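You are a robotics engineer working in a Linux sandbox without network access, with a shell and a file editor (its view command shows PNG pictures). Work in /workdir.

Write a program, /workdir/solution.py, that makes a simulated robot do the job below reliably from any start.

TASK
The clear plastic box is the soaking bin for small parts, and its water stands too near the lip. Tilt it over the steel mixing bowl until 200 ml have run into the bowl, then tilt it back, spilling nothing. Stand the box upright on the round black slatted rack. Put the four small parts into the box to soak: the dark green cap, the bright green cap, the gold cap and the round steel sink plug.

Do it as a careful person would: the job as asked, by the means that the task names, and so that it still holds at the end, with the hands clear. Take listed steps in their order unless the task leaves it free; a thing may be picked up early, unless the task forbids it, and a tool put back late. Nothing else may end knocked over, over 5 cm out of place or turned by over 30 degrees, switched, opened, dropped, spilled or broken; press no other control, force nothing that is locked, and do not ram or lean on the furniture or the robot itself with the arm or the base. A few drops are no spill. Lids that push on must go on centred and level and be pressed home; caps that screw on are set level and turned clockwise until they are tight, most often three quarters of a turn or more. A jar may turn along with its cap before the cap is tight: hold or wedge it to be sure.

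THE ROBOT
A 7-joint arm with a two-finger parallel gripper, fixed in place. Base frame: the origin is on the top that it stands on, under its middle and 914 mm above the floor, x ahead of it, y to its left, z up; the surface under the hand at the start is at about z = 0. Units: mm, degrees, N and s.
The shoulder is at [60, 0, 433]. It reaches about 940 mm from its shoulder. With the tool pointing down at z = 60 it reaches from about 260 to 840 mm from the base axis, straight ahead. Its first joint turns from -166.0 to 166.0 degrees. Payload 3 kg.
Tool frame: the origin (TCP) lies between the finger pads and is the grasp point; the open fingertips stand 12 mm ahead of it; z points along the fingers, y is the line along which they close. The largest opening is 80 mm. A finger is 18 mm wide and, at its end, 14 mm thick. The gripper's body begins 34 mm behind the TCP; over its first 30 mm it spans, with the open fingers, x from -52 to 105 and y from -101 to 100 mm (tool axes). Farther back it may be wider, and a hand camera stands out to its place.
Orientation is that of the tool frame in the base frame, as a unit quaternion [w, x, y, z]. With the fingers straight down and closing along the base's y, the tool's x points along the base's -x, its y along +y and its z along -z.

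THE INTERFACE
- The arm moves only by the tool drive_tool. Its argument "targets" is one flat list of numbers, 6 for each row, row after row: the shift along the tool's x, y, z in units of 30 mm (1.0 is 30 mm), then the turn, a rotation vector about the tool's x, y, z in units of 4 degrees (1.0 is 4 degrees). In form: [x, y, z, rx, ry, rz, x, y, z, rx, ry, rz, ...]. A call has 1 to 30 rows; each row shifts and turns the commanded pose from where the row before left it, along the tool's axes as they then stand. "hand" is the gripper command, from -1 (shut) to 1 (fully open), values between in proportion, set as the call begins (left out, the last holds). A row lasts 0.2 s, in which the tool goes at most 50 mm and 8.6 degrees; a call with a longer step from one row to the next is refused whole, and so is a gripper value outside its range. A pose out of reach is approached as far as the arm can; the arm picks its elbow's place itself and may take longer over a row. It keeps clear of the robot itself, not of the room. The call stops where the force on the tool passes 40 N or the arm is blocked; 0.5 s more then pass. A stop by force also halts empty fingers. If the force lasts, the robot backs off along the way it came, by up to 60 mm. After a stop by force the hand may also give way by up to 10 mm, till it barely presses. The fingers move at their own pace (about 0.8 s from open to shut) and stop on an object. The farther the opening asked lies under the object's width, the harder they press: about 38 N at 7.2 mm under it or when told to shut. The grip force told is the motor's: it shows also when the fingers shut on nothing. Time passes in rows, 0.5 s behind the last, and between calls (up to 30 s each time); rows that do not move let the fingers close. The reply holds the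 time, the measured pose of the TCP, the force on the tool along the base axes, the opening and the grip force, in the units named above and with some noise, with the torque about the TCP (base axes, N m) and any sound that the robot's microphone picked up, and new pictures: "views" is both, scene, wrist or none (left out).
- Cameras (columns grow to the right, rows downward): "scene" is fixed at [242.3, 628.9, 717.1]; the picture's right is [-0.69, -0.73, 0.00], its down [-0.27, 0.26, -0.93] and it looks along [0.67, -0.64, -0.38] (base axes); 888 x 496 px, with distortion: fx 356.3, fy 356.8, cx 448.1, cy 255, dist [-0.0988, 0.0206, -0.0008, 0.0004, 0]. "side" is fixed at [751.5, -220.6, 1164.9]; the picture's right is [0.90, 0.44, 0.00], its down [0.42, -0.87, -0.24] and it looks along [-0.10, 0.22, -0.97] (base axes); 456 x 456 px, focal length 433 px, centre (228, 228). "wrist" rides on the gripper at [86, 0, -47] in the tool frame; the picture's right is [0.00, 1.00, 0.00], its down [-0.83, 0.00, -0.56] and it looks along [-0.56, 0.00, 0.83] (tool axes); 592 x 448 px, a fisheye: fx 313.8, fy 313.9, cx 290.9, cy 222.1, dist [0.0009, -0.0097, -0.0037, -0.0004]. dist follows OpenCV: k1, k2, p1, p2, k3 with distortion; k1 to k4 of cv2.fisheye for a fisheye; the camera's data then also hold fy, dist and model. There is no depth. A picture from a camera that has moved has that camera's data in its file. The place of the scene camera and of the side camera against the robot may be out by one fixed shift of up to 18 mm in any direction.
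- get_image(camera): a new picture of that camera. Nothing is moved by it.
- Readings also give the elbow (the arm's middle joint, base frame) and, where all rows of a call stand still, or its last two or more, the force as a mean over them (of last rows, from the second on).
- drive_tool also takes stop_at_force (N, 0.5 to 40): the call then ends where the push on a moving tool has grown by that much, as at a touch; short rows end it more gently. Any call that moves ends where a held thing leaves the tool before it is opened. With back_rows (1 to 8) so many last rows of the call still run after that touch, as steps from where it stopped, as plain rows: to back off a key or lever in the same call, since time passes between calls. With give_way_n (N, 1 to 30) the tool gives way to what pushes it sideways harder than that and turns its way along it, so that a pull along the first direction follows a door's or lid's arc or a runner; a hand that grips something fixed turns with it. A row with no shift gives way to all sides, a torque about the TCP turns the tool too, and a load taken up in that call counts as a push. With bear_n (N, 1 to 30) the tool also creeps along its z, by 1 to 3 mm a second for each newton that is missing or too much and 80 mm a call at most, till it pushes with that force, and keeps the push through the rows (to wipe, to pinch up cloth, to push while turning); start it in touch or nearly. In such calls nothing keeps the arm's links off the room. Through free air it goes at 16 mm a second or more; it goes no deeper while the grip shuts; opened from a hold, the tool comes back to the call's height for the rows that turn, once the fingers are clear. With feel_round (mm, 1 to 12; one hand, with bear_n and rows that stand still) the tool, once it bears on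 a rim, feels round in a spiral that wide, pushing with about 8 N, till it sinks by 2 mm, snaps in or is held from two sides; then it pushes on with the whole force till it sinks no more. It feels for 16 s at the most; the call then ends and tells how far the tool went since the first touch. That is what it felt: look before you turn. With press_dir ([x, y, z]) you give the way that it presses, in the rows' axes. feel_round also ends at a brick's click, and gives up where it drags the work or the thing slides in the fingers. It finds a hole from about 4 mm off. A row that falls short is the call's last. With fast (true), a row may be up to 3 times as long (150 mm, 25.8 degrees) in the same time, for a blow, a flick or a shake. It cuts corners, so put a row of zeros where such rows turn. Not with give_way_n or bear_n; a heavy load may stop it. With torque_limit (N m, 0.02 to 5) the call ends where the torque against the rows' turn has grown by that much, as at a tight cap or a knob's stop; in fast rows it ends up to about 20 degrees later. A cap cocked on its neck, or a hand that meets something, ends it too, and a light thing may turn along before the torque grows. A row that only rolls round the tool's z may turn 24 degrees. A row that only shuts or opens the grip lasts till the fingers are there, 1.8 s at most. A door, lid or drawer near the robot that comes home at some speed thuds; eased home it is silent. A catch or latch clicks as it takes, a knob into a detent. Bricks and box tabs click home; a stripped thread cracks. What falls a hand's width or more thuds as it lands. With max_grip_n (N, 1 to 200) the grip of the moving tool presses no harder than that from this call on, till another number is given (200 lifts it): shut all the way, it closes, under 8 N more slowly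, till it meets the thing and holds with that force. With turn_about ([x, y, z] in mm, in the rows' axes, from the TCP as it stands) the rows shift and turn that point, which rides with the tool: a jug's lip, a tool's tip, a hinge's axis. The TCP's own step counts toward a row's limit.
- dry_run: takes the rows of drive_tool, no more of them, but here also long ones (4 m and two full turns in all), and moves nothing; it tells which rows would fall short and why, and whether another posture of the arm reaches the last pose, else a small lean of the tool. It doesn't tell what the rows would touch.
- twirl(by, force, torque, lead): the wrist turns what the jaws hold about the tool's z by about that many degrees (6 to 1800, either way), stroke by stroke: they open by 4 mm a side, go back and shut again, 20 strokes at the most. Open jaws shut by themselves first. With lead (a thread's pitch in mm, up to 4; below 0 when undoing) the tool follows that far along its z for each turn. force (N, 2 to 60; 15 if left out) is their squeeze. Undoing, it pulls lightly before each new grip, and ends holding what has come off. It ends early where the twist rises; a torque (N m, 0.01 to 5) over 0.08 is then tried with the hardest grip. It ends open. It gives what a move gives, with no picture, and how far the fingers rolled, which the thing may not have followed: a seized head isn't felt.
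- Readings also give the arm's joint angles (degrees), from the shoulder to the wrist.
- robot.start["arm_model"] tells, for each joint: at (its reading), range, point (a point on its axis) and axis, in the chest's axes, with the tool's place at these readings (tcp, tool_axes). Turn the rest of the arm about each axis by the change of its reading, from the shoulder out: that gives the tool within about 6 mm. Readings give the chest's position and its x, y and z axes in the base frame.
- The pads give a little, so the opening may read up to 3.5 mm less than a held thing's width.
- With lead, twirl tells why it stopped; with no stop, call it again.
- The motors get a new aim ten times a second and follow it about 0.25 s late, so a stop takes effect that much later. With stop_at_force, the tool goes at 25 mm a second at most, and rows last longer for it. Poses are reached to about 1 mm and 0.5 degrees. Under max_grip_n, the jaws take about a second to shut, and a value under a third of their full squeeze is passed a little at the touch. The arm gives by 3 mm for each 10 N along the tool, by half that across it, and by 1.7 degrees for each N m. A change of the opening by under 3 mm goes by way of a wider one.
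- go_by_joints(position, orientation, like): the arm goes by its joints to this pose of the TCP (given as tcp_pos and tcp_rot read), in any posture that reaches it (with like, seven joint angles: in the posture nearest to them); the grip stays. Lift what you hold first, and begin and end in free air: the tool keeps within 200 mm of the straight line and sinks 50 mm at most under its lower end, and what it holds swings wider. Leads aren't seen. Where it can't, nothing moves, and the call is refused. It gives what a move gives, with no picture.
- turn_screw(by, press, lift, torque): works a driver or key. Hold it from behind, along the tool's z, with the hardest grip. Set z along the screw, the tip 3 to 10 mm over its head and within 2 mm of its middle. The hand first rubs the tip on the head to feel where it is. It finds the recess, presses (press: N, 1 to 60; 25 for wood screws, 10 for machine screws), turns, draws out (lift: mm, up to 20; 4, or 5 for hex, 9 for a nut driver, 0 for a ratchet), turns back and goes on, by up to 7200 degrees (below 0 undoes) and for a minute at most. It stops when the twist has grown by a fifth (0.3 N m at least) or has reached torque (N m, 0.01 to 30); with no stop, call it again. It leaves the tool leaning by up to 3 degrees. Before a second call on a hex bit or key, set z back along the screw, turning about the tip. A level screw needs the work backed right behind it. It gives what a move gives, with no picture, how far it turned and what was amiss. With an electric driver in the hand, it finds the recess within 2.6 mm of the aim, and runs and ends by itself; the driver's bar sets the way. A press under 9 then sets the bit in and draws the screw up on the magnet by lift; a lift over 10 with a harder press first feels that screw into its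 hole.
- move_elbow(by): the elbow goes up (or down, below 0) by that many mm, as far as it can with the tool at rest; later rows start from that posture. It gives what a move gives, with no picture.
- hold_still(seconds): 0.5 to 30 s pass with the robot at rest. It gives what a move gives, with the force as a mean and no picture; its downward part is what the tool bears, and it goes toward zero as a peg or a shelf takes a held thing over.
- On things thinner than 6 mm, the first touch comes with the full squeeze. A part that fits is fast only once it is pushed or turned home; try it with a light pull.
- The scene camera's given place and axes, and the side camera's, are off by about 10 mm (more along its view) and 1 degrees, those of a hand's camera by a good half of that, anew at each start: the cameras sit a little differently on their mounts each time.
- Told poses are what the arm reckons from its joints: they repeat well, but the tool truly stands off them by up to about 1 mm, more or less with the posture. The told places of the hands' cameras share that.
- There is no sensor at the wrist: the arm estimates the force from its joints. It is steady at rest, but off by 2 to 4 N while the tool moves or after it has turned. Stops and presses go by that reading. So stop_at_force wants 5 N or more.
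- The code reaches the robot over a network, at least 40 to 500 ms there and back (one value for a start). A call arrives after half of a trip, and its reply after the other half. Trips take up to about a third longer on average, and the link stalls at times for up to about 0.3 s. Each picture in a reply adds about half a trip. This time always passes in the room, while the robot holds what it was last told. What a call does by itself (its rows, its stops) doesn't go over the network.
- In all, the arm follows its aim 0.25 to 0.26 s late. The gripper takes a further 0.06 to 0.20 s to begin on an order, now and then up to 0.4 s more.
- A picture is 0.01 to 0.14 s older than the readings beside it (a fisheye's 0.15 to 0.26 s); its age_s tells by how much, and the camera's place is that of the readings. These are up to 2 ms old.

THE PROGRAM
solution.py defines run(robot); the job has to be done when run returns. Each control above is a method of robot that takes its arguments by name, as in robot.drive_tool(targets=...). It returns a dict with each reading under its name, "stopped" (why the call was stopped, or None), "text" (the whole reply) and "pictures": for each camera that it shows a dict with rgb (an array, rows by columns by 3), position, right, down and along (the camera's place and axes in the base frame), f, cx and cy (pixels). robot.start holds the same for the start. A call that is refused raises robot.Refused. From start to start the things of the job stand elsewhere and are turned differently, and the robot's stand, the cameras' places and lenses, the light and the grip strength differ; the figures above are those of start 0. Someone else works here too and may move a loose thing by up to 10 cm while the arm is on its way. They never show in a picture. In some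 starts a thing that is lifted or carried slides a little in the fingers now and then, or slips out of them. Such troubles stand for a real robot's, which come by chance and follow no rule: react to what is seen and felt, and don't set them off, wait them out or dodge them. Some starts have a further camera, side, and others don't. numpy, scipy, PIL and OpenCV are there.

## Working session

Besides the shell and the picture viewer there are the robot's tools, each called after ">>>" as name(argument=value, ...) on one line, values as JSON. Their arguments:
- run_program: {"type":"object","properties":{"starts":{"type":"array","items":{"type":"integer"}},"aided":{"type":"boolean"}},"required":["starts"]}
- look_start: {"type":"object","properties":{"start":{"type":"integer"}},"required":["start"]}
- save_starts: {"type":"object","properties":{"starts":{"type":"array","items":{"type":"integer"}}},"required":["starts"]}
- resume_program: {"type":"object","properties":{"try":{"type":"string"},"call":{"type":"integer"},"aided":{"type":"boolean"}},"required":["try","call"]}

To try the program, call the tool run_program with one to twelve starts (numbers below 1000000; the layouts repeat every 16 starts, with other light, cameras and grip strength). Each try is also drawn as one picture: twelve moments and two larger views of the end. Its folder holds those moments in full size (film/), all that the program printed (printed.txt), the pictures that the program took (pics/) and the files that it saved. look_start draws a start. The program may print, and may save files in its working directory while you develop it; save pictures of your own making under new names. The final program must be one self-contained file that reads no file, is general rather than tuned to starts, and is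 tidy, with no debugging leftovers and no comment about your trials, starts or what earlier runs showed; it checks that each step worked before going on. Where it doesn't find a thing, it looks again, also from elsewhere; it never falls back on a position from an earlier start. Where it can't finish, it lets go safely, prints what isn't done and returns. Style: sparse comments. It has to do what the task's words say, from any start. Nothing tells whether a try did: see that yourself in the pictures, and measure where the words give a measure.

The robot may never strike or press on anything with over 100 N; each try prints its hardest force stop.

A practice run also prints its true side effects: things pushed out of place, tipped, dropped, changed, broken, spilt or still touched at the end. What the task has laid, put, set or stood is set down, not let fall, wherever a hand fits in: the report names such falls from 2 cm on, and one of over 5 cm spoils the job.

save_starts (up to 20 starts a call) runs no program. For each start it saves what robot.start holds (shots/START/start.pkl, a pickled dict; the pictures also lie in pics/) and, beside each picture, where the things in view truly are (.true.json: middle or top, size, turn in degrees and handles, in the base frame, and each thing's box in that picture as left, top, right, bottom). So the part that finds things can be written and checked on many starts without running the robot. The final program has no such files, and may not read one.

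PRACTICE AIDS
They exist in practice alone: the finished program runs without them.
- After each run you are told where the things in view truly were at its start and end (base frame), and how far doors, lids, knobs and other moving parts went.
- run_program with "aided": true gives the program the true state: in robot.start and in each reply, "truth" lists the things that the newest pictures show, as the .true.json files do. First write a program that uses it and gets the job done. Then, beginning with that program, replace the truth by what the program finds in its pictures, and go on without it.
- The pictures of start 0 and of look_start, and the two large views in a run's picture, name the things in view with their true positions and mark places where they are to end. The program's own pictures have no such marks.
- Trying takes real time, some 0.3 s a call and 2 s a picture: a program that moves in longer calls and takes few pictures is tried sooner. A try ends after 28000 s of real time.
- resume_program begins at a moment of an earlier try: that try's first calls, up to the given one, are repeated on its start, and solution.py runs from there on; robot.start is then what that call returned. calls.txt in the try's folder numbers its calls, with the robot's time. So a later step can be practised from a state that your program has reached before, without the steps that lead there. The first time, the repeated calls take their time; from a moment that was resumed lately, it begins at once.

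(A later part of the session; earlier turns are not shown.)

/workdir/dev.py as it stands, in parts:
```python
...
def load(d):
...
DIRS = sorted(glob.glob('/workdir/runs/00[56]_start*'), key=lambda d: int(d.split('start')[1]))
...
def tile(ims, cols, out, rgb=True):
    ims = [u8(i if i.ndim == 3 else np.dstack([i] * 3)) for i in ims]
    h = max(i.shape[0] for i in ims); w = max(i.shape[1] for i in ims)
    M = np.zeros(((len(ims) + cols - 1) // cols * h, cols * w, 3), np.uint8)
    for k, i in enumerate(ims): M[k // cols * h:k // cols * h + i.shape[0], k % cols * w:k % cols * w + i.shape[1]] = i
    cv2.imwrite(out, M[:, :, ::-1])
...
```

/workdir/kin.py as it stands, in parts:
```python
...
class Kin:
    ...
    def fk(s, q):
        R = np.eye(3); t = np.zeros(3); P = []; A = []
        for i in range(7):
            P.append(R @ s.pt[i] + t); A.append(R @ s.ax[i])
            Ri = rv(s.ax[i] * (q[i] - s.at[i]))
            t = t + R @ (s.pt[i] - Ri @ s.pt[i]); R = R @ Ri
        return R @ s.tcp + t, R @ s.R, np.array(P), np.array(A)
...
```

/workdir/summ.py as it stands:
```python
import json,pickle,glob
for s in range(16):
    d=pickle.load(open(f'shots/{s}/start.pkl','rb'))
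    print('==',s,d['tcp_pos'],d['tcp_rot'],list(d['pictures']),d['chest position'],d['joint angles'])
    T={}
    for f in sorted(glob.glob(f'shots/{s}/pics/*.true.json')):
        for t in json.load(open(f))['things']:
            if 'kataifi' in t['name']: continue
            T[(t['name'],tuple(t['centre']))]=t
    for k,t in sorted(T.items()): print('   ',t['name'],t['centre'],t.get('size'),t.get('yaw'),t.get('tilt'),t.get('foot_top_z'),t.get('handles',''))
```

```bash
cd /workdir && python3 summ.py | head -80; cat runs/004_start4/printed.txt | cut -c1-260; cat runs/004_start4/calls.txt | cut -c1-200 | head -50
```

```text
== 0 [400.0, -273.5, 379.5] [-0.001, 0.0, 1.0, 0.001] ['scene', 'wrist', 'side'] [-0.0, 0.0, 433.0] [15.6, -25.2, -52.7, 142.6, -24.0, 55.9, -20.3]
    food box [666.0, -204.0, 30.0] [162.0, 90.0, 61.0] 171.0 0 [0.0, 61.0] 
    green bottle cap [720.0, 0.0, 8.0] [25.0, 25.0, 16.0] -180.0 0 [0.0, 16.0] 
    lid [400.0, 20.0, 9.0] [32.0, 32.0, 18.0] -180.0 0 [0.0, 18.0] 
    lid [500.0, 10.0, 10.0] [33.0, 33.0, 20.0] -180.0 0 [0.0, 20.0] 
    plug [614.0, -22.0, 14.0] [68.0, 68.0, 27.0] 32.0 0 [0.0, 27.0] [[614.0, -22.0, 23.0]]
    steel mixing bowl [967.0, -53.0, 63.0] [260.0, 256.0, 125.0] -94.0 0 [0.0, 125.0] 
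    trivet [360.0, -136.0, 9.0] [180.0, 180.0, 18.0] 15.0 0 [0.0, 18.0] 
    white enamel bowl [125.0, -265.0, 39.0] [160.0, 156.0, 78.0] -180.0 0 [0.0, 78.0] 
== 1 [215.0, 447.0, 364.5] [0.001, 0.0, 1.0, -0.001] ['scene', 'wrist', 'side'] [0.1, 0.0, 433.0] [67.8, -7.7, 3.0, 138.1, 0.4, 49.7, 70.6]
    food box [488.0, 259.0, 30.0] [162.0, 90.0, 61.0] -49.0 0 [0.0, 61.0] 
    green bottle cap [474.0, 474.0, 8.0] [25.0, 25.0, 16.0] -135.0 0 [0.0, 16.0] 
    lid [233.0, 262.0, 9.0] [32.0, 32.0, 18.0] -135.0 0 [0.0, 18.0] 
    lid [311.0, 325.0, 10.0] [33.0, 33.0, 20.0] -135.0 0 [0.0, 20.0] 
    plug [544.0, 422.0, 14.0] [68.0, 68.0, 27.0] -153.0 0 [0.0, 27.0] [[544.0, 422.0, 23.0]]
    steel mixing bowl [735.0, 576.0, 63.0] [260.0, 256.0, 125.0] -128.0 0 [0.0, 125.0] 
    trivet [341.0, 119.0, 9.0] [180.0, 180.0, 18.0] -145.0 0 [0.0, 18.0] 
== 2 [169.6, 457.9, 377.4] [0.0, 0.0, 1.0, 0.001] ['scene', 'wrist', 'side'] [-0.0, 0.1, 433.1] [73.5, -9.3, 2.9, 137.7, 0.6, 51.5, 76.1]
    food box [537.0, 324.0, 30.0] [162.0, 90.0, 61.0] 20.0 0 [0.0, 61.0] 
    green bottle cap [509.0, 509.0, 8.0] [25.0, 25.0, 16.0] -135.0 0 [0.0, 16.0] 
    lid [269.0, 297.0, 9.0] [32.0, 32.0, 18.0] -135.0 0 [0.0, 18.0] 
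    lid [346.0, 361.0, 10.0] [33.0, 33.0, 20.0] -135.0 0 [0.0, 20.0] 
    plug [304.0, 453.0, 14.0] [68.0, 68.0, 27.0] 46.0 0 [0.0, 27.0] [[304.0, 453.0, 23.0]]
    steel mixing bowl [665.0, 644.0, 63.0] [260.0, 256.0, 125.0] -14.0 0 [0.0, 125.0] 
    trivet [320.0, 160.0, 9.0] [180.0, 180.0, 18.0] 39.0 0 [0.0, 18.0] 
== 3 [413.3, 74.9, 449.5] [0.0, 0.0, 1.0, 0.0] ['scene', 'wrist', 'side'] [0.1, -0.0, 433.0] [24.6, -35.1, -11.4, 148.7, -7.1, 66.0, 18.2]
    food box [551.0, 289.0, 30.0] [162.0, 90.0, 61.0] 25.0 0 [0.0, 61.0] 
    green bottle cap [509.0, 509.0, 8.0] [25.0, 25.0, 16.0] -135.0 0 [0.0, 16.0] 
    lid [269.0, 297.0, 9.0] [32.0, 32.0, 18.0] -135.0 0 [0.0, 18.0] 
    lid [346.0, 361.0, 10.0] [33.0, 33.0, 20.0] -135.0 0 [0.0, 20.0] 
    plug [357.0, 466.0, 14.0] [68.0, 68.0, 27.0] 78.0 0 [0.0, 27.0] [[357.0, 466.0, 23.0]]
    steel mixing bowl [639.0, 624.0, 63.0] [260.0, 256.0, 125.0] 45.0 0 [0.0, 125.0] 
    trivet [347.0, 149.0, 9.0] [180.0, 180.0, 18.0] 37.0 0 [0.0, 18.0] 
== 4 [344.4, -329.6, 414.3] [0.0, 0.0, 1.0, 0.0] ['scene', 'wrist', 'side'] [-0.0, -0.0, 433.1] [-49.1, -18.2, -0.2, 140.9, 0.0, 57.4, -49.3]
    butcher block board [440.0, -515.0, 19.0] [610.0, 460.0, 38.0] 180.0 0 [0.0, 38.0] 
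    clear plastic bag [463.0, -599.0, 88.0] None None None None 
    food box [607.0, -184.0, 30.0] [162.0, 90.0, 61.0] -98.0 0 [0.0, 61.0] 
    green bottle cap [620.0, 0.0, 8.0] [25.0, 25.0, 16.0] -180.0 0 [0.0, 16.0] 
    lid [300.0, 20.0, 9.0] [32.0, 32.0, 18.0] -180.0 0 [0.0, 18.0] 
    lid [400.0, 10.0, 10.0] [33.0, 33.0, 20.0] -180.0 0 [0.0, 20.0] 
    plug [362.0, 101.0, 14.0] [68.0, 68.0, 27.0] -12.0 0 [0.0, 27.0] [[362.0, 101.0, 23.0]]
    steel mixing bowl [878.0, -116.0, 63.0] [260.0, 256.0, 125.0] -89.0 0 [0.0, 125.0] 
    trivet [356.0, -157.0, 9.0] [180.0, 180.0, 18.0] -89.0 0 [0.0, 18.0] 
== 5 [456.3, 300.4, 368.8] [0.0, 0.0, 1.0, 0.0] ['scene', 'wrist', 'side'] [-0.0, -0.1, 433.0] [34.9, -4.2, 2.3, 133.3, 0.2, 50.9, 37.1]
    food box [731.0, -173.0, 30.0] [162.0, 90.0, 61.0] 92.0 0 [0.0, 61.0] 
    green bottle cap [770.0, 0.0, 8.0] [25.0, 25.0, 16.0] 180.0 0 [0.0, 16.0] 
    lid [450.0, 20.0, 9.0] [32.0, 32.0, 18.0] 180.0 0 [0.0, 18.0] 
    lid [550.0, 10.0, 10.0] [33.0, 33.0, 20.0] 180.0 0 [0.0, 20.0] 
    plug [514.0, 95.0, 14.0] [68.0, 68.0, 27.0] -33.0 0 [0.0, 27.0] [[514.0, 95.0, 23.0]]
    steel mixing bowl [972.0, -28.0, 63.0] [260.0, 256.0, 125.0] -30.0 0 [0.0, 125.0] 
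    trivet [413.0, -112.0, 9.0] [180.0, 180.0, 18.0] 180.0 0 [0.0, 18.0] 
== 6 [441.0, -132.7, 389.6] [0.0, 0.001, 1.0, 0.0] ['scene', 'wrist', 'side'] [-0.1, -0.1, 432.8] [-18.3, -22.3, -0.9, 148.4, -0.4, 53.8, -18.8]
    food box [630.0, -128.0, 30.0] [162.0, 90.0, 61.0] -48.0 0 [0.0, 61.0] 
    green bottle cap [620.0, 0.0, 8.0] [25.0, 25.0, 16.0] 180.0 0 [0.0, 16.0] 
    lid [300.0, 20.0, 9.0] [32.0, 32.0, 18.0] 180.0 0 [0.0, 18.0] 
    lid [400.0, 10.0, 10.0] [33.0, 33.0, 20.0] 180.0 0 [0.0, 20.0] 
    plug [484.0, 77.0, 14.0] [68.0, 68.0, 27.0] 27.0 0 [0.0, 27.0] [[484.0, 77.0, 23.0]]
    steel mixing bowl [884.0, -95.0, 63.0] [260.0, 256.0, 125.0] -5.0 0 [0.0, 125.0] 
    trivet [310.0, -170.0, 9.0] [180.0, 180.0, 18.0] 88.0 0 [0.0, 18.0] 
== 7 [413.2, -254.9, 448.7] [0.001, 0.001, 1.0, 0.0] ['scene', 'wrist', 'side'] [-0.1, 0.1, 432.8] [-12.3, -21.8, -21.6, 137.3, -8.8, 63.3, -28.5]
    food box [742.0, -203.0, 30.0] [162.0, 90.0, 61.0] -180.0 0 [0.0, 61.0] 
    green bottle cap [770.0, 0.0, 8.0] [25.0, 25.0, 16.0] 180.0 0 [0.0, 16.0] 
    lid [450.0, 20.0, 9.0] [32.0, 32.0, 18.0] 180.0 0 [0.0, 18.0] 
    lid [550.0, 10.0, 10.0] [33.0, 33.0, 20.0] 180.0 0 [0.0, 20.0] 
    plug [606.0, 91.0, 14.0] [68.0, 68.0, 27.0] -80.0 0 [0.0, 27.0] [[606.0, 91.0, 23.0]]
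    steel mixing bowl [970.0, -100.0, 63.0] [260.0, 256.0, 125.0] 180.0 0 [0.0, 125.0] 
    trivet [266.0, -52.0, 9.0] [180.0, 180.0, 18.0] -13.0 0 [0.0, 18.0] 
== 8 [281.6, -260.2, 417.6] [0.0, 0.0, 1.0, 0.0] ['scene', 'wrist', 'side'] [0.0, 0.1, 433.1] [-49.6, -36.8, 0.0, 155.3, 0.0, 61.5, -49.6]
    food box [655.0, -189.0, 30.0] [162.0, 90.0, 61.0] 158.0 0 [0.0, 61.0] 
    green bottle cap [720.0, 0.0, 8.0] [25.0, 25.0, 16.0] -180.0 0 [0.0, 16.0] 
    lid [400.0, 20.0, 9.0] [32.0, 32.0, 18.0] -180.0 0 [0.0, 18.0] 
    lid [500.0, 10.0, 10.0] [33.0, 33.0, 20.0] -180.0 0 [0.0, 20.0] 
    plug [708.0, 94.0, 14.0] [68.0, 68.0, 27.0] -149.0 0 [0.0, 27.0] [[708.0, 94.0, 23.0]]
    steel mixing bowl [936.0, -73.0, 63.0] [260.0, 256.0, 125.0] -80.0 0 [0.0, 125.0] 
    trivet [422.0, -126.0, 9.0] [180.0, 180.0, 18.0] -96.0 0 [0.0, 18.0] 
    white enamel bowl [125.0, -265.0, 39.0] [160.0, 156.0, 78.0] -180.0 0 [0.0, 78.0] 
== 9 [429.9, -224.1, 400.7] [0.0, 0.0, 1.0, 0.0] ['scene', 'wrist', 'side'] [0.1, 0.1, 433.1] [-0.2, -20.4, -29.8, 142.2, -12.0, 56.3, -21.7]
    food box [573.0, -130.0, 30.0] [162.0, 90.0, 61.0] -9.0 0 [0.0, 61.0] 
    green bottle cap [720.0, 0.0, 8.0] [25.0, 25.0, 16.0] -180.0 0 [0.0, 16.0] 
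    lid [400.0, 20.0, 9.0] [32.0, 32.0, 18.0] -180.0 0 [0.0, 18.0] 
at 6.4 [567.8, -178.1, 46.8] [-0.1  0.4  0.8] [ 0.  -0.2  0.1] F [-1.23, 2.45, 1.49] 35.6 0.1 [-26.  44.   4. 125. -14.   6. -91.] [([607.0, -184.0, 30.0], -98.0, 0, [0.0, 61.0])] []
shut 9.4 [567.7, -178.1, 47.0] [-0.2  0.4  1. ] [0.  0.1 0.1] F [-0.52, 3.0, 2.33] 2.8 35.2 [-26.  44.   4. 125. -14.   7. -91.] [([606.0, -183.0, 30.0], -98.0, 0, [0.0, 61.0])] []
up 13.8 [568.0, -178.3, 191.4] [0.1 0.2 0.4] [0.  0.1 0.1] F [0.1, 2.9, -0.2] 2.8 35.0 [-34.  22.  13. 133. -10.  22. -95.] [([606.0, -184.0, 175.0], -98.0, 0, [145.0, 205.0])] []
over 19.4 [847.5, -11.5, 189.8] [0.6 0.4 0.8] [ 0.1 -0.   0.1] F [0.4, 1.5, -2.7] 2.8 35.0 [ -6.  60.   9.  63. -12.  54. -67.] [([884.0, -24.0, 173.0], -108.0, 0, [143.0, 204.0])] []
t10 22.8 [847.6, -10.3, 201.0] [0.3 0.6 0.9] [-0.1  0.1 -0.1] F [-0.8, 3.0, -2.1] 2.8 35.2 [-12.  58.  15.  68.  -6.  49. -73.] [([885.0, -20.0, 184.0], -108.0, 10, [141.0, 228.0])] []
t18 25.5 [847.4, -11.5, 208.6] [0.4 0.2 0.8] [ 0.2 -0.2  0. ] F [-0.4, 2.1, -2.6] 2.8 35.1 [-18.  57.  21.  71.  -0.  46. -78.] [([886.0, -19.0, 193.0], -108.0, 18, [139.0, 247.0])] []
t22 28.3 [847.1, -12.6, 211.9] [0.4 0.1 0.8] [ 0.1  0.2 -0. ] F [-0.1, 2.3, -2.7] 2.8 35.0 [-20.  57.  23.  72.   2.  45. -81.] [([886.0, -19.0, 196.0], -108.0, 22, [138.0, 255.0])] []
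t26 31.0 [846.2, -12.9, 214.3] [-0.1  1.1  0.1] [ 0.3 -0.2  0.1] F [0.4, 3.8, -1.9] 2.8 34.8 [-23.  57.  26.  73.   5.  43. -84.] [([885.0, -18.0, 200.0], -108.0, 26, [136.0, 263.0])] []
t30 33.8 [845.8, -14.9, 217.5] [0.1 0.8 0.7] [ 0.1 -0.1  0.1] F [-1.1, 2.4, -1.3] 2.8 35.1 [-26.  58.  29.  74.   7.  43. -86.] [([885.0, -19.0, 203.0], -108.0, 30, [136.0, 270.0])] []
t35 36.9 [844.1, -17.9, 220.5] [-0.8  0.4  0.8] [ 0.1  0.1 -0. ] F [-0.4, 1.2, 0.1] 2.8 35.5 [-29.  58.  33.  75.  10.  42. -90.] [([884.0, -21.0, 207.0], -108.0, 35, [135.0, 278.0])] []
t40 40.0 [843.4, -20.7, 223.4] [-0.5  0.6  1.5] [0.1 0.  0.1] F [-0.5, 2.1, -1.2] 2.8 35.3 [-32.  60.  36.  76.  13.  42. -94.] [([883.0, -23.0, 211.0], -108.0, 40, [135.0, 286.0])] []
t45 43.2 [841.0, -24.7, 225.4] [-1.7  0.2  1.8] [ 0.  -0.3  0. ] F [1.1, 1.4, -1.5] 2.8 34.9 [-36.  61.  40.  76.  16.  42. -98.] [([881.0, -26.0, 213.0], -108.0, 45, [134.0, 292.0])] []
t48 45.5 [840.5, -26.9, 225.7] [-1.4  0.4  1.4] [ 0.  -0.1  0.1] F [-0.3, 2.3, -1.4] 2.8 34.9 [ -38.   62.   42.   76.   18.   43. -100.] [([881.0, -28.0, 214.0], -108.0, 48, [133.0, 295.0])] []
hold 48.5 [840.6, -26.9, 225.9] [-1.3  0.4  1.6] [ 0.  -0.1  0.1] F [-0.06, 2.55, -1.25] 2.8 35.7 [ -38.   62.   42.   76.   18.   43. -100.] [([881.0, -28.0, 214.0], -108.0, 48, [134.0, 295.0])] []
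hold 51.6 [840.5, -26.9, 225.9] [-1.4  0.4  1.6] [ 0.  -0.1  0.1] F [-0.07, 2.69, -1.41] 2.8 35.3 [ -38.   62.   42.   76.   18.   43. -100.] [([881.0, -28.0, 214.0], -108.0, 48, [134.0, 295.0])] []
hold 54.8 [840.5, -26.9, 225.9] [-1.4  0.4  1.6] [ 0.  -0.1  0.1] F [0.22, 2.84, -1.38] 2.8 35.0 [ -38.   62.   42.   76.   18.   43. -100.] [([881.0, -28.0, 214.0], -108.0, 48, [134.0, 295.0])] []
t35 59.6 [843.4, -17.8, 220.8] [-1.5  0.5  1.1] [ 0.2 -0.2  0. ] F [-1.06, 1.63, -0.28] 2.8 34.7 [-29.  58.  33.  76.  10.  42. -91.] [([883.0, -21.0, 207.0], -108.0, 35, [135.0, 279.0])] []
t20 63.5 [845.8, -11.4, 210.8] [-1.1  0.8  1.3] [ 0.3 -0.5  0.2] F [-0.3, 2.62, -0.61] 2.8 34.9 [-19.  56.  22.  72.   1.  44. -80.] [([884.0, -18.0, 195.0], -108.0, 20, [138.0, 252.0])] []
t0 67.5 [846.1, -11.3, 190.7] [-0.8  0.6  1.7] [ 0.1 -0.5  0.1] F [-1.32, 2.32, 1.01] 2.8 34.7 [ -6.  59.   9.  64. -12.  52. -67.] [([883.0, -24.0, 174.0], -108.0, 1, [143.0, 205.0])] []
rack 76.0 [373.6, -122.7, 188.0] [-0.9 -0.6 -1. ] [ 0.4 -0.4  0.4] F [-1.3, -0.6, -2.1] 2.8 34.5 [ -2.  -0. -21. 166. -18.  15.  22.] [([356.0, -157.0, 171.0], 152.0, 0, [141.0, 202.0])] []
rack 78.7 [374.8, -122.4, 70.9] [ 0.3 -0.3 -1.1] [ 0.4 -0.4  0.4] F [-1.5, -0.9, -1.3] 2.8 35.0 [ -8.  29. -12. 159. -10.  -8.  19.] [([357.0, -157.0, 54.0], 152.0, 0, [23.0, 85.0])] []
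down 80.6 [374.1, -122.1, 66.4] [-0.4  0.  -1.6] [ 0.4 -0.4  0.4] F [-1.42, -0.79, -1.96] 2.8 35.5 [ -8.  30. -12. 159. -10.  -8.  19.] [([356.0, -156.0, 50.0], 152.0, 0, [19.0, 80.0])] []
down 82.4 [374.2, -122.1, 65.1] [-0.3  0.  -0.9] [ 0.3 -0.2  0.5] F [-0.56, -1.33, -0.46] 2.8 35.2 [ -8.  31. -12. 159. -10.  -8.  20.] [([357.0, -156.0, 48.0], 152.0, 0, [18.0, 79.0])] []
down 84.2 [374.5, -122.1, 64.9] [-0.   0.   0.9] [ 0.3 -0.1  0.4] F [-1.22, -1.31, 5.47] 2.8 34.8 [ -8.  31. -12. 159. -10.  -8.  20.] [([357.0, -156.0, 48.0], 152.0, 0, [18.0, 79.0])] []
down 85.9 [374.7, -122.1, 64.9] [0.2 0.  1.9] [ 0.3 -0.1  0.4] F [-2.67, -1.35, 9.68] 2.8 35.0 [ -8.  31. -12. 159. -10.  -8.  20.] [([357.0, -156.0, 48.0], 152.0, 0, [18.0, 79.0])] []
open 89.3 [374.7, -122.3, 65.0] [ 0.2 -0.2  2. ] [ 0.3 -0.1  0.5] F [-0.86, -1.7, -0.34] 27.9 0.0 [ -8.  31. -12. 159. -10.  -8.  20.] [([357.0, -157.0, 48.0], 152.0, 0, [18.0, 79.0])] []
up 92.2 [373.7, -123.0, 163.3] [-0.8 -0.9 -0.7] [ 0.3 -0.1  0.5] F [-2.25, -0.86, -1.28] 27.9 0.0 [ -0.   6. -22. 166. -15.   9.  20.] [([357.0, -157.0, 48.0], 152.0, 0, [18.0, 79.0])] []
bowl 97.5 [751.2, -98.7, 330.9] [-1.9 -0.4  0.9] [ 0.2 -0.2  0. ] F [0.23, 0.04, -0.6] 27.9 0.0 [  4.  32. -15.  88.  10.  60.  -5.] [([357.0, -157.0, 48.0], 152.0, 0, [18.0, 79.0])] []
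1 3.4 s drive_tool
2 6.4 s drive_tool
3 9.4 s drive_tool
4 13.8 s drive_tool
5 19.4 s drive_tool
6 22.8 s drive_tool
7 25.5 s drive_tool
8 28.3 s drive_tool
9 31.0 s drive_tool
10 33.8 s drive_tool
11 36.9 s drive_tool
12 40.0 s drive_tool
13 43.2 s drive_tool
14 45.5 s drive_tool
15 48.5 s drive_tool
16 51.6 s drive_tool
17 54.8 s drive_tool
18 55.6 s get_image
19 59.6 s drive_tool
20 63.5 s drive_tool
21 67.5 s drive_tool
22 74.6 s drive_tool
23 76.0 s drive_tool
24 78.7 s drive_tool
25 80.6 s drive_tool
26 82.4 s drive_tool
27 84.2 s drive_tool
28 85.9 s drive_tool
29 89.3 s drive_tool
30 92.2 s drive_tool
31 94.4 s drive_tool
32 97.5 s drive_tool
33 98.3 s get_imageException ignored on flushing sys.stdout:
BrokenPipeError: [Errno 32] Broken pipe
```

View /workdir/start0/pics/000_scene.png

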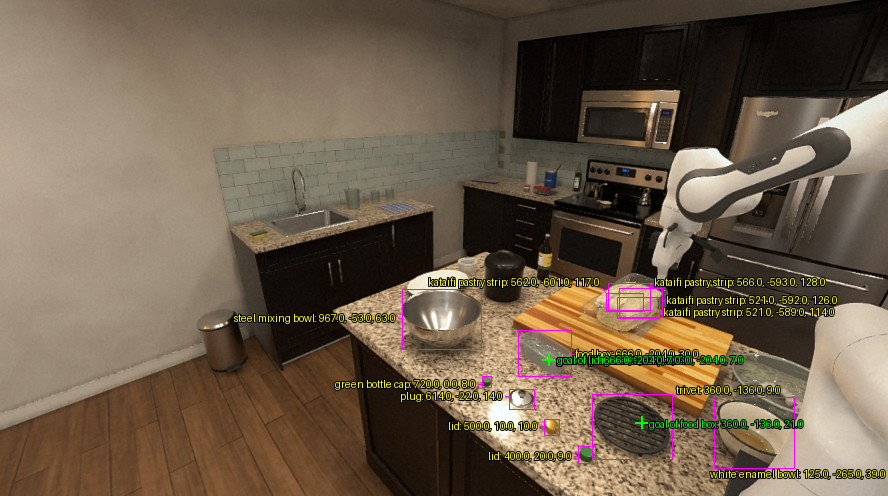

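```bash
cd /workdir && ls runs/004_start4/pics | grep png | tr '\n' ' '; cat mont.py; P=runs/004_start4/pics; python3 mont.py v/m.png 3 1 $P/005_wrist.png $P/007_wrist.png $P/013_wrist.png $P/016_wrist.png $P/026_wrist.png $P/028_wrist.png; python3 summ.py | tail -62
```

```text
000_scene.png 000_side.png 000_wrist.png 001_wrist.png 002_wrist.png 004_wrist.png 005_wrist.png 007_scene.png 007_wrist.png 008_wrist.png 009_wrist.png 011_wrist.png 012_wrist.png 014_wrist.png 015_wrist.png 017_wrist.png 018_wrist.png 020_wrist.png 021_scene.png 021_wrist.png 022_scene.png 022_wrist.png 023_scene.png 023_wrist.png 024_side.png 025_wrist.png 026_wrist.png 028_wrist.png 031_wrist.png 032_wrist.png 039_wrist.png 040_scene.png 040_wrist.png 042_scene.png 042_wrist.png 043_side.png import cv2,numpy as np,sys
def mont(files,cols,out,scale=1):
    ims=[cv2.imread(f) for f in files]
    ims=[cv2.resize(i,None,fx=scale,fy=scale,interpolation=cv2.INTER_AREA if scale<1 else cv2.INTER_CUBIC) for i in ims]
    h=max(i.shape[0] for i in ims);w=max(i.shape[1] for i in ims)
    rows=(len(ims)+cols-1)//cols
    M=np.zeros((rows*h,cols*w,3),np.uint8)
    for k,i in enumerate(ims):
        M[k//cols*h:k//cols*h+i.shape[0],k%cols*w:k%cols*w+i.shape[1]]=i
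    cv2.imwrite(out,M)
if __name__=='__main__':
    mont(sys.argv[4:],int(sys.argv[2]),sys.argv[1],float(sys.argv[3]))
    plug [708.0, 94.0, 14.0] [68.0, 68.0, 27.0] -149.0 0 [0.0, 27.0] [[708.0, 94.0, 23.0]]
    steel mixing bowl [936.0, -73.0, 63.0] [260.0, 256.0, 125.0] -80.0 0 [0.0, 125.0] 
    trivet [422.0, -126.0, 9.0] [180.0, 180.0, 18.0] -96.0 0 [0.0, 18.0] 
    white enamel bowl [125.0, -265.0, 39.0] [160.0, 156.0, 78.0] -180.0 0 [0.0, 78.0] 
== 9 [429.9, -224.1, 400.7] [0.0, 0.0, 1.0, 0.0] ['scene', 'wrist', 'side'] [0.1, 0.1, 433.1] [-0.2, -20.4, -29.8, 142.2, -12.0, 56.3, -21.7]
    food box [573.0, -130.0, 30.0] [162.0, 90.0, 61.0] -9.0 0 [0.0, 61.0] 
    green bottle cap [720.0, 0.0, 8.0] [25.0, 25.0, 16.0] -180.0 0 [0.0, 16.0] 
    lid [400.0, 20.0, 9.0] [32.0, 32.0, 18.0] -180.0 0 [0.0, 18.0] 
    lid [500.0, 10.0, 10.0] [33.0, 33.0, 20.0] -180.0 0 [0.0, 20.0] 
    plug [700.0, 96.0, 14.0] [68.0, 68.0, 27.0] -171.0 0 [0.0, 27.0] [[700.0, 96.0, 23.0]]
    steel mixing bowl [947.0, 4.0, 63.0] [260.0, 256.0, 125.0] 154.0 0 [0.0, 125.0] 
    trivet [266.0, -29.0, 9.0] [180.0, 180.0, 18.0] 178.0 0 [0.0, 18.0] 
== 10 [410.9, 258.0, 360.0] [0.0, 0.0, 1.0, 0.002] ['scene', 'wrist', 'side'] [0.0, -0.0, 433.0] [34.6, -13.8, 1.7, 145.3, 0.8, 48.4, 35.7]
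    food box [498.0, 315.0, 30.0] [162.0, 90.0, 61.0] -137.0 0 [0.0, 61.0] 
    green bottle cap [474.0, 474.0, 8.0] [25.0, 25.0, 16.0] -135.0 0 [0.0, 16.0] 
    lid [233.0, 262.0, 9.0] [32.0, 32.0, 18.0] -135.0 0 [0.0, 18.0] 
    lid [311.0, 325.0, 10.0] [33.0, 33.0, 20.0] -135.0 0 [0.0, 20.0] 
    plug [305.0, 444.0, 14.0] [68.0, 68.0, 27.0] -121.0 0 [0.0, 27.0] [[305.0, 444.0, 23.0]]
    steel mixing bowl [638.0, 617.0, 63.0] [260.0, 256.0, 125.0] -47.0 0 [0.0, 125.0] 
    trivet [308.0, 126.0, 9.0] [180.0, 180.0, 18.0] -53.0 0 [0.0, 18.0] 
== 11 [81.2, 521.6, 373.5] [0.0, 0.0, 1.0, 0.0] ['scene', 'wrist', 'side'] [-0.1, 0.1, 433.0] [87.3, -0.5, 0.4, 128.2, 0.0, 52.3, 87.6]
    food box [609.0, 374.0, 30.0] [162.0, 90.0, 61.0] -36.0 0 [0.0, 61.0] 
    green bottle cap [509.0, 509.0, 8.0] [25.0, 25.0, 16.0] -135.0 0 [0.0, 16.0] 
    lid [269.0, 297.0, 9.0] [32.0, 32.0, 18.0] -135.0 0 [0.0, 18.0] 
    lid [346.0, 361.0, 10.0] [33.0, 33.0, 20.0] -135.0 0 [0.0, 20.0] 
    plug [377.0, 457.0, 14.0] [68.0, 68.0, 27.0] -111.0 0 [0.0, 27.0] [[377.0, 457.0, 23.0]]
    steel mixing bowl [702.0, 626.0, 63.0] [260.0, 256.0, 125.0] -125.0 0 [0.0, 125.0] 
    trivet [409.0, 193.0, 9.0] [180.0, 180.0, 18.0] -29.0 0 [0.0, 18.0] 
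== 12 [462.9, 215.8, 362.4] [0.0, 0.0, 1.0, 0.0] ['scene', 'wrist', 'side'] [-0.0, -0.0, 433.0] [24.7, -10.3, 3.4, 141.2, 0.8, 49.1, 27.5]
    food box [503.0, 331.0, 30.0] [162.0, 90.0, 61.0] 122.0 0 [0.0, 61.0] 
    green bottle cap [509.0, 509.0, 8.0] [25.0, 25.0, 16.0] -135.0 0 [0.0, 16.0] 
    lid [269.0, 297.0, 9.0] [32.0, 32.0, 18.0] -135.0 0 [0.0, 18.0] 
    lid [346.0, 361.0, 10.0] [33.0, 33.0, 20.0] -135.0 0 [0.0, 20.0] 
    plug [410.0, 513.0, 14.0] [68.0, 68.0, 27.0] -153.0 0 [0.0, 27.0] [[410.0, 513.0, 23.0]]
    steel mixing bowl [692.0, 621.0, 63.0] [260.0, 256.0, 125.0] -71.0 0 [0.0, 125.0] 
    trivet [327.0, 144.0, 9.0] [180.0, 180.0, 18.0] 63.0 0 [0.0, 18.0] 
== 13 [261.7, 410.7, 364.6] [0.0, 0.0, 1.0, 0.0] ['scene', 'wrist', 'side'] [-0.1, 0.1, 433.0] [62.4, -10.4, 1.4, 141.0, 0.3, 49.4, 63.6]
    food box [572.0, 326.0, 30.0] [162.0, 90.0, 61.0] -150.0 0 [0.0, 61.0] 
    green bottle cap [474.0, 474.0, 8.0] [25.0, 25.0, 16.0] -135.0 0 [0.0, 16.0] 
    lid [233.0, 262.0, 9.0] [32.0, 32.0, 18.0] -135.0 0 [0.0, 18.0] 
    lid [311.0, 325.0, 10.0] [33.0, 33.0, 20.0] -135.0 0 [0.0, 20.0] 
    plug [338.0, 458.0, 14.0] [68.0, 68.0, 27.0] 171.0 0 [0.0, 27.0] [[338.0, 458.0, 23.0]]
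    steel mixing bowl [638.0, 669.0, 63.0] [260.0, 256.0, 125.0] 129.0 0 [0.0, 125.0] 
    trivet [308.0, 130.0, 9.0] [180.0, 180.0, 18.0] 37.0 0 [0.0, 18.0] 
== 14 [484.4, 14.2, 375.0] [-0.002, 0.0, 1.0, 0.001] ['scene', 'wrist', 'side'] [-0.1, -0.2, 433.0] [0.3, -17.0, 1.6, 145.9, 0.7, 51.2, 1.4]
    butcher block board [711.0, -18.0, 19.0] [610.0, 460.0, 38.0] -135.0 0 [0.0, 38.0] 
    clear plastic bag [786.0, -60.0, 88.0] None None None None 
    food box [538.0, 366.0, 30.0] [162.0, 90.0, 61.0] -47.0 0 [0.0, 61.0] 
    green bottle cap [474.0, 474.0, 8.0] [25.0, 25.0, 16.0] -135.0 0 [0.0, 16.0] 
    lid [233.0, 262.0, 9.0] [32.0, 32.0, 18.0] -135.0 0 [0.0, 18.0] 
    lid [311.0, 325.0, 10.0] [33.0, 33.0, 20.0] -135.0 0 [0.0, 20.0] 
    plug [436.0, 214.0, 14.0] [68.0, 68.0, 27.0] 171.0 0 [0.0, 27.0] [[436.0, 214.0, 23.0]]
    steel mixing bowl [735.0, 604.0, 63.0] [260.0, 256.0, 125.0] 129.0 0 [0.0, 125.0] 
    trivet [296.0, 113.0, 9.0] [180.0, 180.0, 18.0] 41.0 0 [0.0, 18.0] 
== 15 [348.3, 257.3, 425.5] [0.0, 0.0, 1.0, 0.0] ['scene', 'wrist', 'side'] [-0.0, -0.2, 433.0] [40.2, -28.1, 1.5, 147.7, 0.8, 60.4, 41.1]
    food box [571.0, -130.0, 30.0] [162.0, 90.0, 61.0] -88.0 0 [0.0, 61.0] 
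    green bottle cap [620.0, 0.0, 8.0] [25.0, 25.0, 16.0] 180.0 0 [0.0, 16.0] 
    lid [300.0, 20.0, 9.0] [32.0, 32.0, 18.0] 180.0 0 [0.0, 18.0] 
    lid [400.0, 10.0, 10.0] [33.0, 33.0, 20.0] 180.0 0 [0.0, 20.0] 
    plug [588.0, 89.0, 14.0] [68.0, 68.0, 27.0] 41.0 0 [0.0, 27.0] [[588.0, 89.0, 23.0]]
    steel mixing bowl [870.0, -105.0, 63.0] [260.0, 256.0, 125.0] -70.0 0 [0.0, 125.0] 
    trivet [342.0, -112.0, 9.0] [180.0, 180.0, 18.0] 178.0 0 [0.0, 18.0] [ WARN:0@0.034] global loadsave.cpp:275 findDecoder imread_('runs/004_start4/pics/013_wrist.png'): can't open/read file: check file path/integrity
[ WARN:0@0.034] global loadsave.cpp:275 findDecoder imread_('runs/004_start4/pics/016_wrist.png'): can't open/read file: check file path/integrity
Traceback (most recent call last):
  File "/workdir/mont.py", line 12, in <module>
    mont(sys.argv[4:],int(sys.argv[2]),sys.argv[1],float(sys.argv[3]))
    ~~~~^^^^^^^^^^^^^^^^^^^^^^^^^^^^^^^^^^^^^^^^^^^^^^^^^^^^^^^^^^^^^^
  File "/workdir/mont.py", line 4, in mont
    ims=[cv2.resize(i,None,fx=scale,fy=scale,interpolation=cv2.INTER_AREA if scale<1 else cv2.INTER_CUBIC) for i in ims]
         ~~~~~~~~~~^^^^^^^^^^^^^^^^^^^^^^^^^^^^^^^^^^^^^^^^^^^^^^^^^^^^^^^^^^^^^^^^^^^^^^^^^^^^^^^^^^^^^^^
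cv2.error: OpenCV(4.12.0) /io/opencv/modules/imgproc/src/resize.cpp:4208: error: (-215:Assertion failed) !ssize.empty() in function 'resize'
```

View /workdir/v/m.png

```text
The path /workdir/v/m.png does not exist. Please provide a valid path.
```

```bash
cd /workdir && P=runs/004_start4/pics; python3 mont.py v/m.png 3 1 $P/005_wrist.png $P/007_wrist.png $P/014_wrist.png $P/023_wrist.png $P/026_wrist.png $P/028_wrist.png
```

```text
(no output)
```

View /workdir/v/m.png

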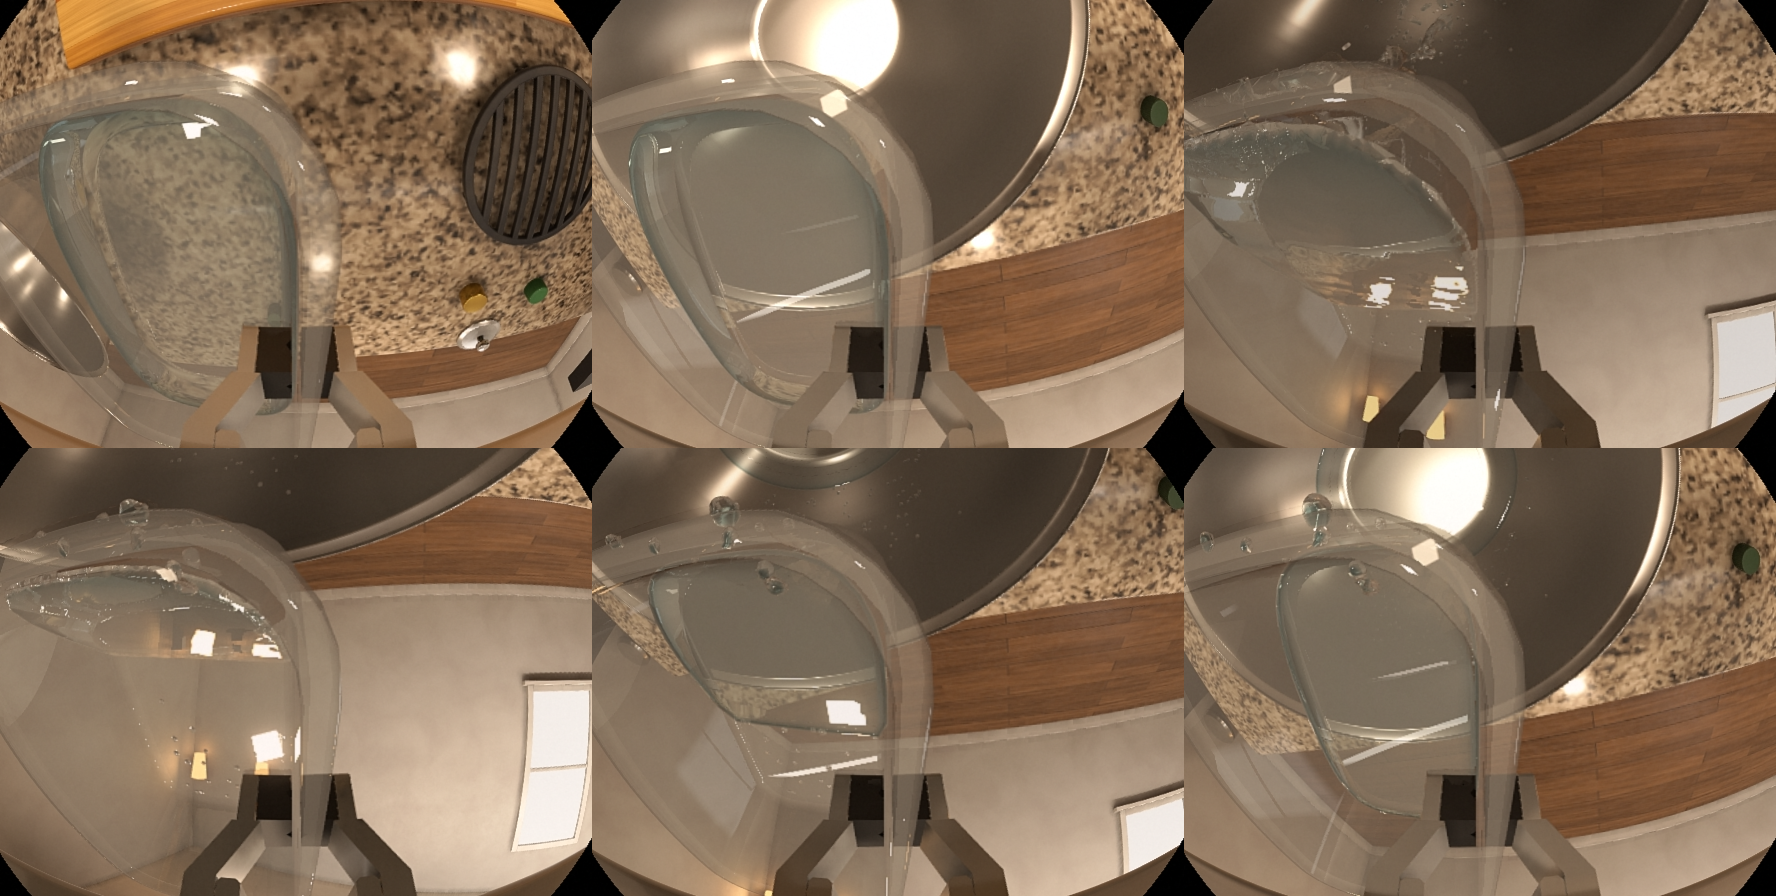

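```bash
cd /workdir && python3 -c "
import pickle,numpy as np
from kin import *
np.set_printoptions(precision=1,suppress=True,linewidth=160)
d=pickle.load(open('shots/2/start.pkl','rb'))
print({k:v for k,v in d.items() if k not in('pictures','text')})
K=Kin(d)
for j4 in (10,27,40,60,150,160,165,170,174,176):
    q=np.array([0,0,0,j4,0,50,0.]);x,R,P,A=K.fk(q)
    # wrist centre = closest point of axis 5 and 6
    M=np.c_[A[4],-A[5]];t=np.linalg.lstsq(M,P[5]-P[4],rcond=None)[0];W=P[4]+t[0]*A[4]
    print(j4,np.linalg.norm(W-[60,0,433]).round(1),R.T@(W-x))
"; ls runs/002_start0; grep -i -n "dry" -r runs/00*/printed.txt | head -5
```

```text
{'stopped': None, 'time': 0.0, 'tcp_pos': [169.6, 457.9, 377.4], 'tcp_rot': [0.0, 0.0, 1.0, 0.001], 'wrist_force': [0.0, 0.0, 0.0], 'ft_torque': [0.0, 0.0, 0.0], 'grip_width': 79.9, 'gripper_force': 0.1, 'joint angles': [73.5, -9.3, 2.9, 137.7, 0.6, 51.5, 76.1], 'elbow': [65.0, 30.1, 758.0], 'chest position': [-0.0, 0.1, 433.1], 'chest axes': [[1.0, 0.0002, 0.0], [-0.0002, 1.0, 0.0], [0.0, 0.0, 1.0]], 'arm_model': {'at': [73.55, -9.28, 2.92, 137.67, 0.63, 51.55, 76.07], 'range': [[-164.0, 164.0], [-99.0, 99.0], [-164.0, 164.0], [6.0, 174.0], [-164.0, 164.0], [-33.0, 179.0], [-209.0, 119.0]], 'point': [[60.0, 0.0, 0.0], [60.0, 0.0, 0.0], [45.6, -48.9, 311.9], [64.6, 30.3, 325.2], [148.6, 372.3, 151.3], [148.6, 372.3, 151.3], [169.8, 457.8, 44.3]], 'axis': [[0.0, 0.0, 1.0], [-0.9591, 0.2832, 0.0], [-0.0457, -0.1546, 0.9869], [-0.9721, 0.2346, -0.0082], [0.1888, 0.7605, -0.6212], [-0.9705, 0.2413, 0.0004], [-0.0002, 0.0009, -1.0]], 'slides': [False, False, False, False, False, False, False], 'tcp': [169.8, 457.9, -55.7], 'tool_axes': [[-1.0, 0.0006, 0.0002], [0.0006, 1.0, 0.0009], [-0.0002, 0.0009, -1.0]]}}
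10 711.9 [  88.    -0.  -207.1]
27 719.5 [  88.    -0.  -207.1]
40 714.7 [  88.    -0.  -207.1]
60 689.7 [  88.    -0.  -207.1]
150 346.8 [  88.    -0.  -207.1]
160 291.8 [  88.    -0.  -207.1]
165 263.7 [  88.    -0.  -207.1]
170 235.3 [  88.    -0.  -207.1]
174 212.5 [  88.    -0.  -207.1]
176 201.1 [  88.    -0.  -207.1]
calls.txt
film
film.png
pics
printed.txt
solution.py
```

```bash
cd /workdir && python3 -c "
from dev import *
ims=[]
for d in DIRS[:2]:
    V,T,m=load(d)
    for v in V['part'][1:]:
        ims.append(cv2.resize(v.rgb[130:290,210:370],None,fx=2.5,fy=2.5,interpolation=cv2.INTER_CUBIC))
for f,(x,y) in (('runs/004_start4/pics/005_wrist.png',(480,330)),):
    im=cv2.imread(f)[:,:,::-1]; ims.append(cv2.resize(im[y-50:y+50,x-50:x+50],None,fx=4,fy=4,interpolation=cv2.INTER_CUBIC))
ims.append(cv2.resize(cv2.imread('runs/004_start4/pics/040_wrist.png')[:,:,::-1],None,fx=.67,fy=.67))
tile(ims,4,'v/m.png')
"
```

```text
(no output)
```

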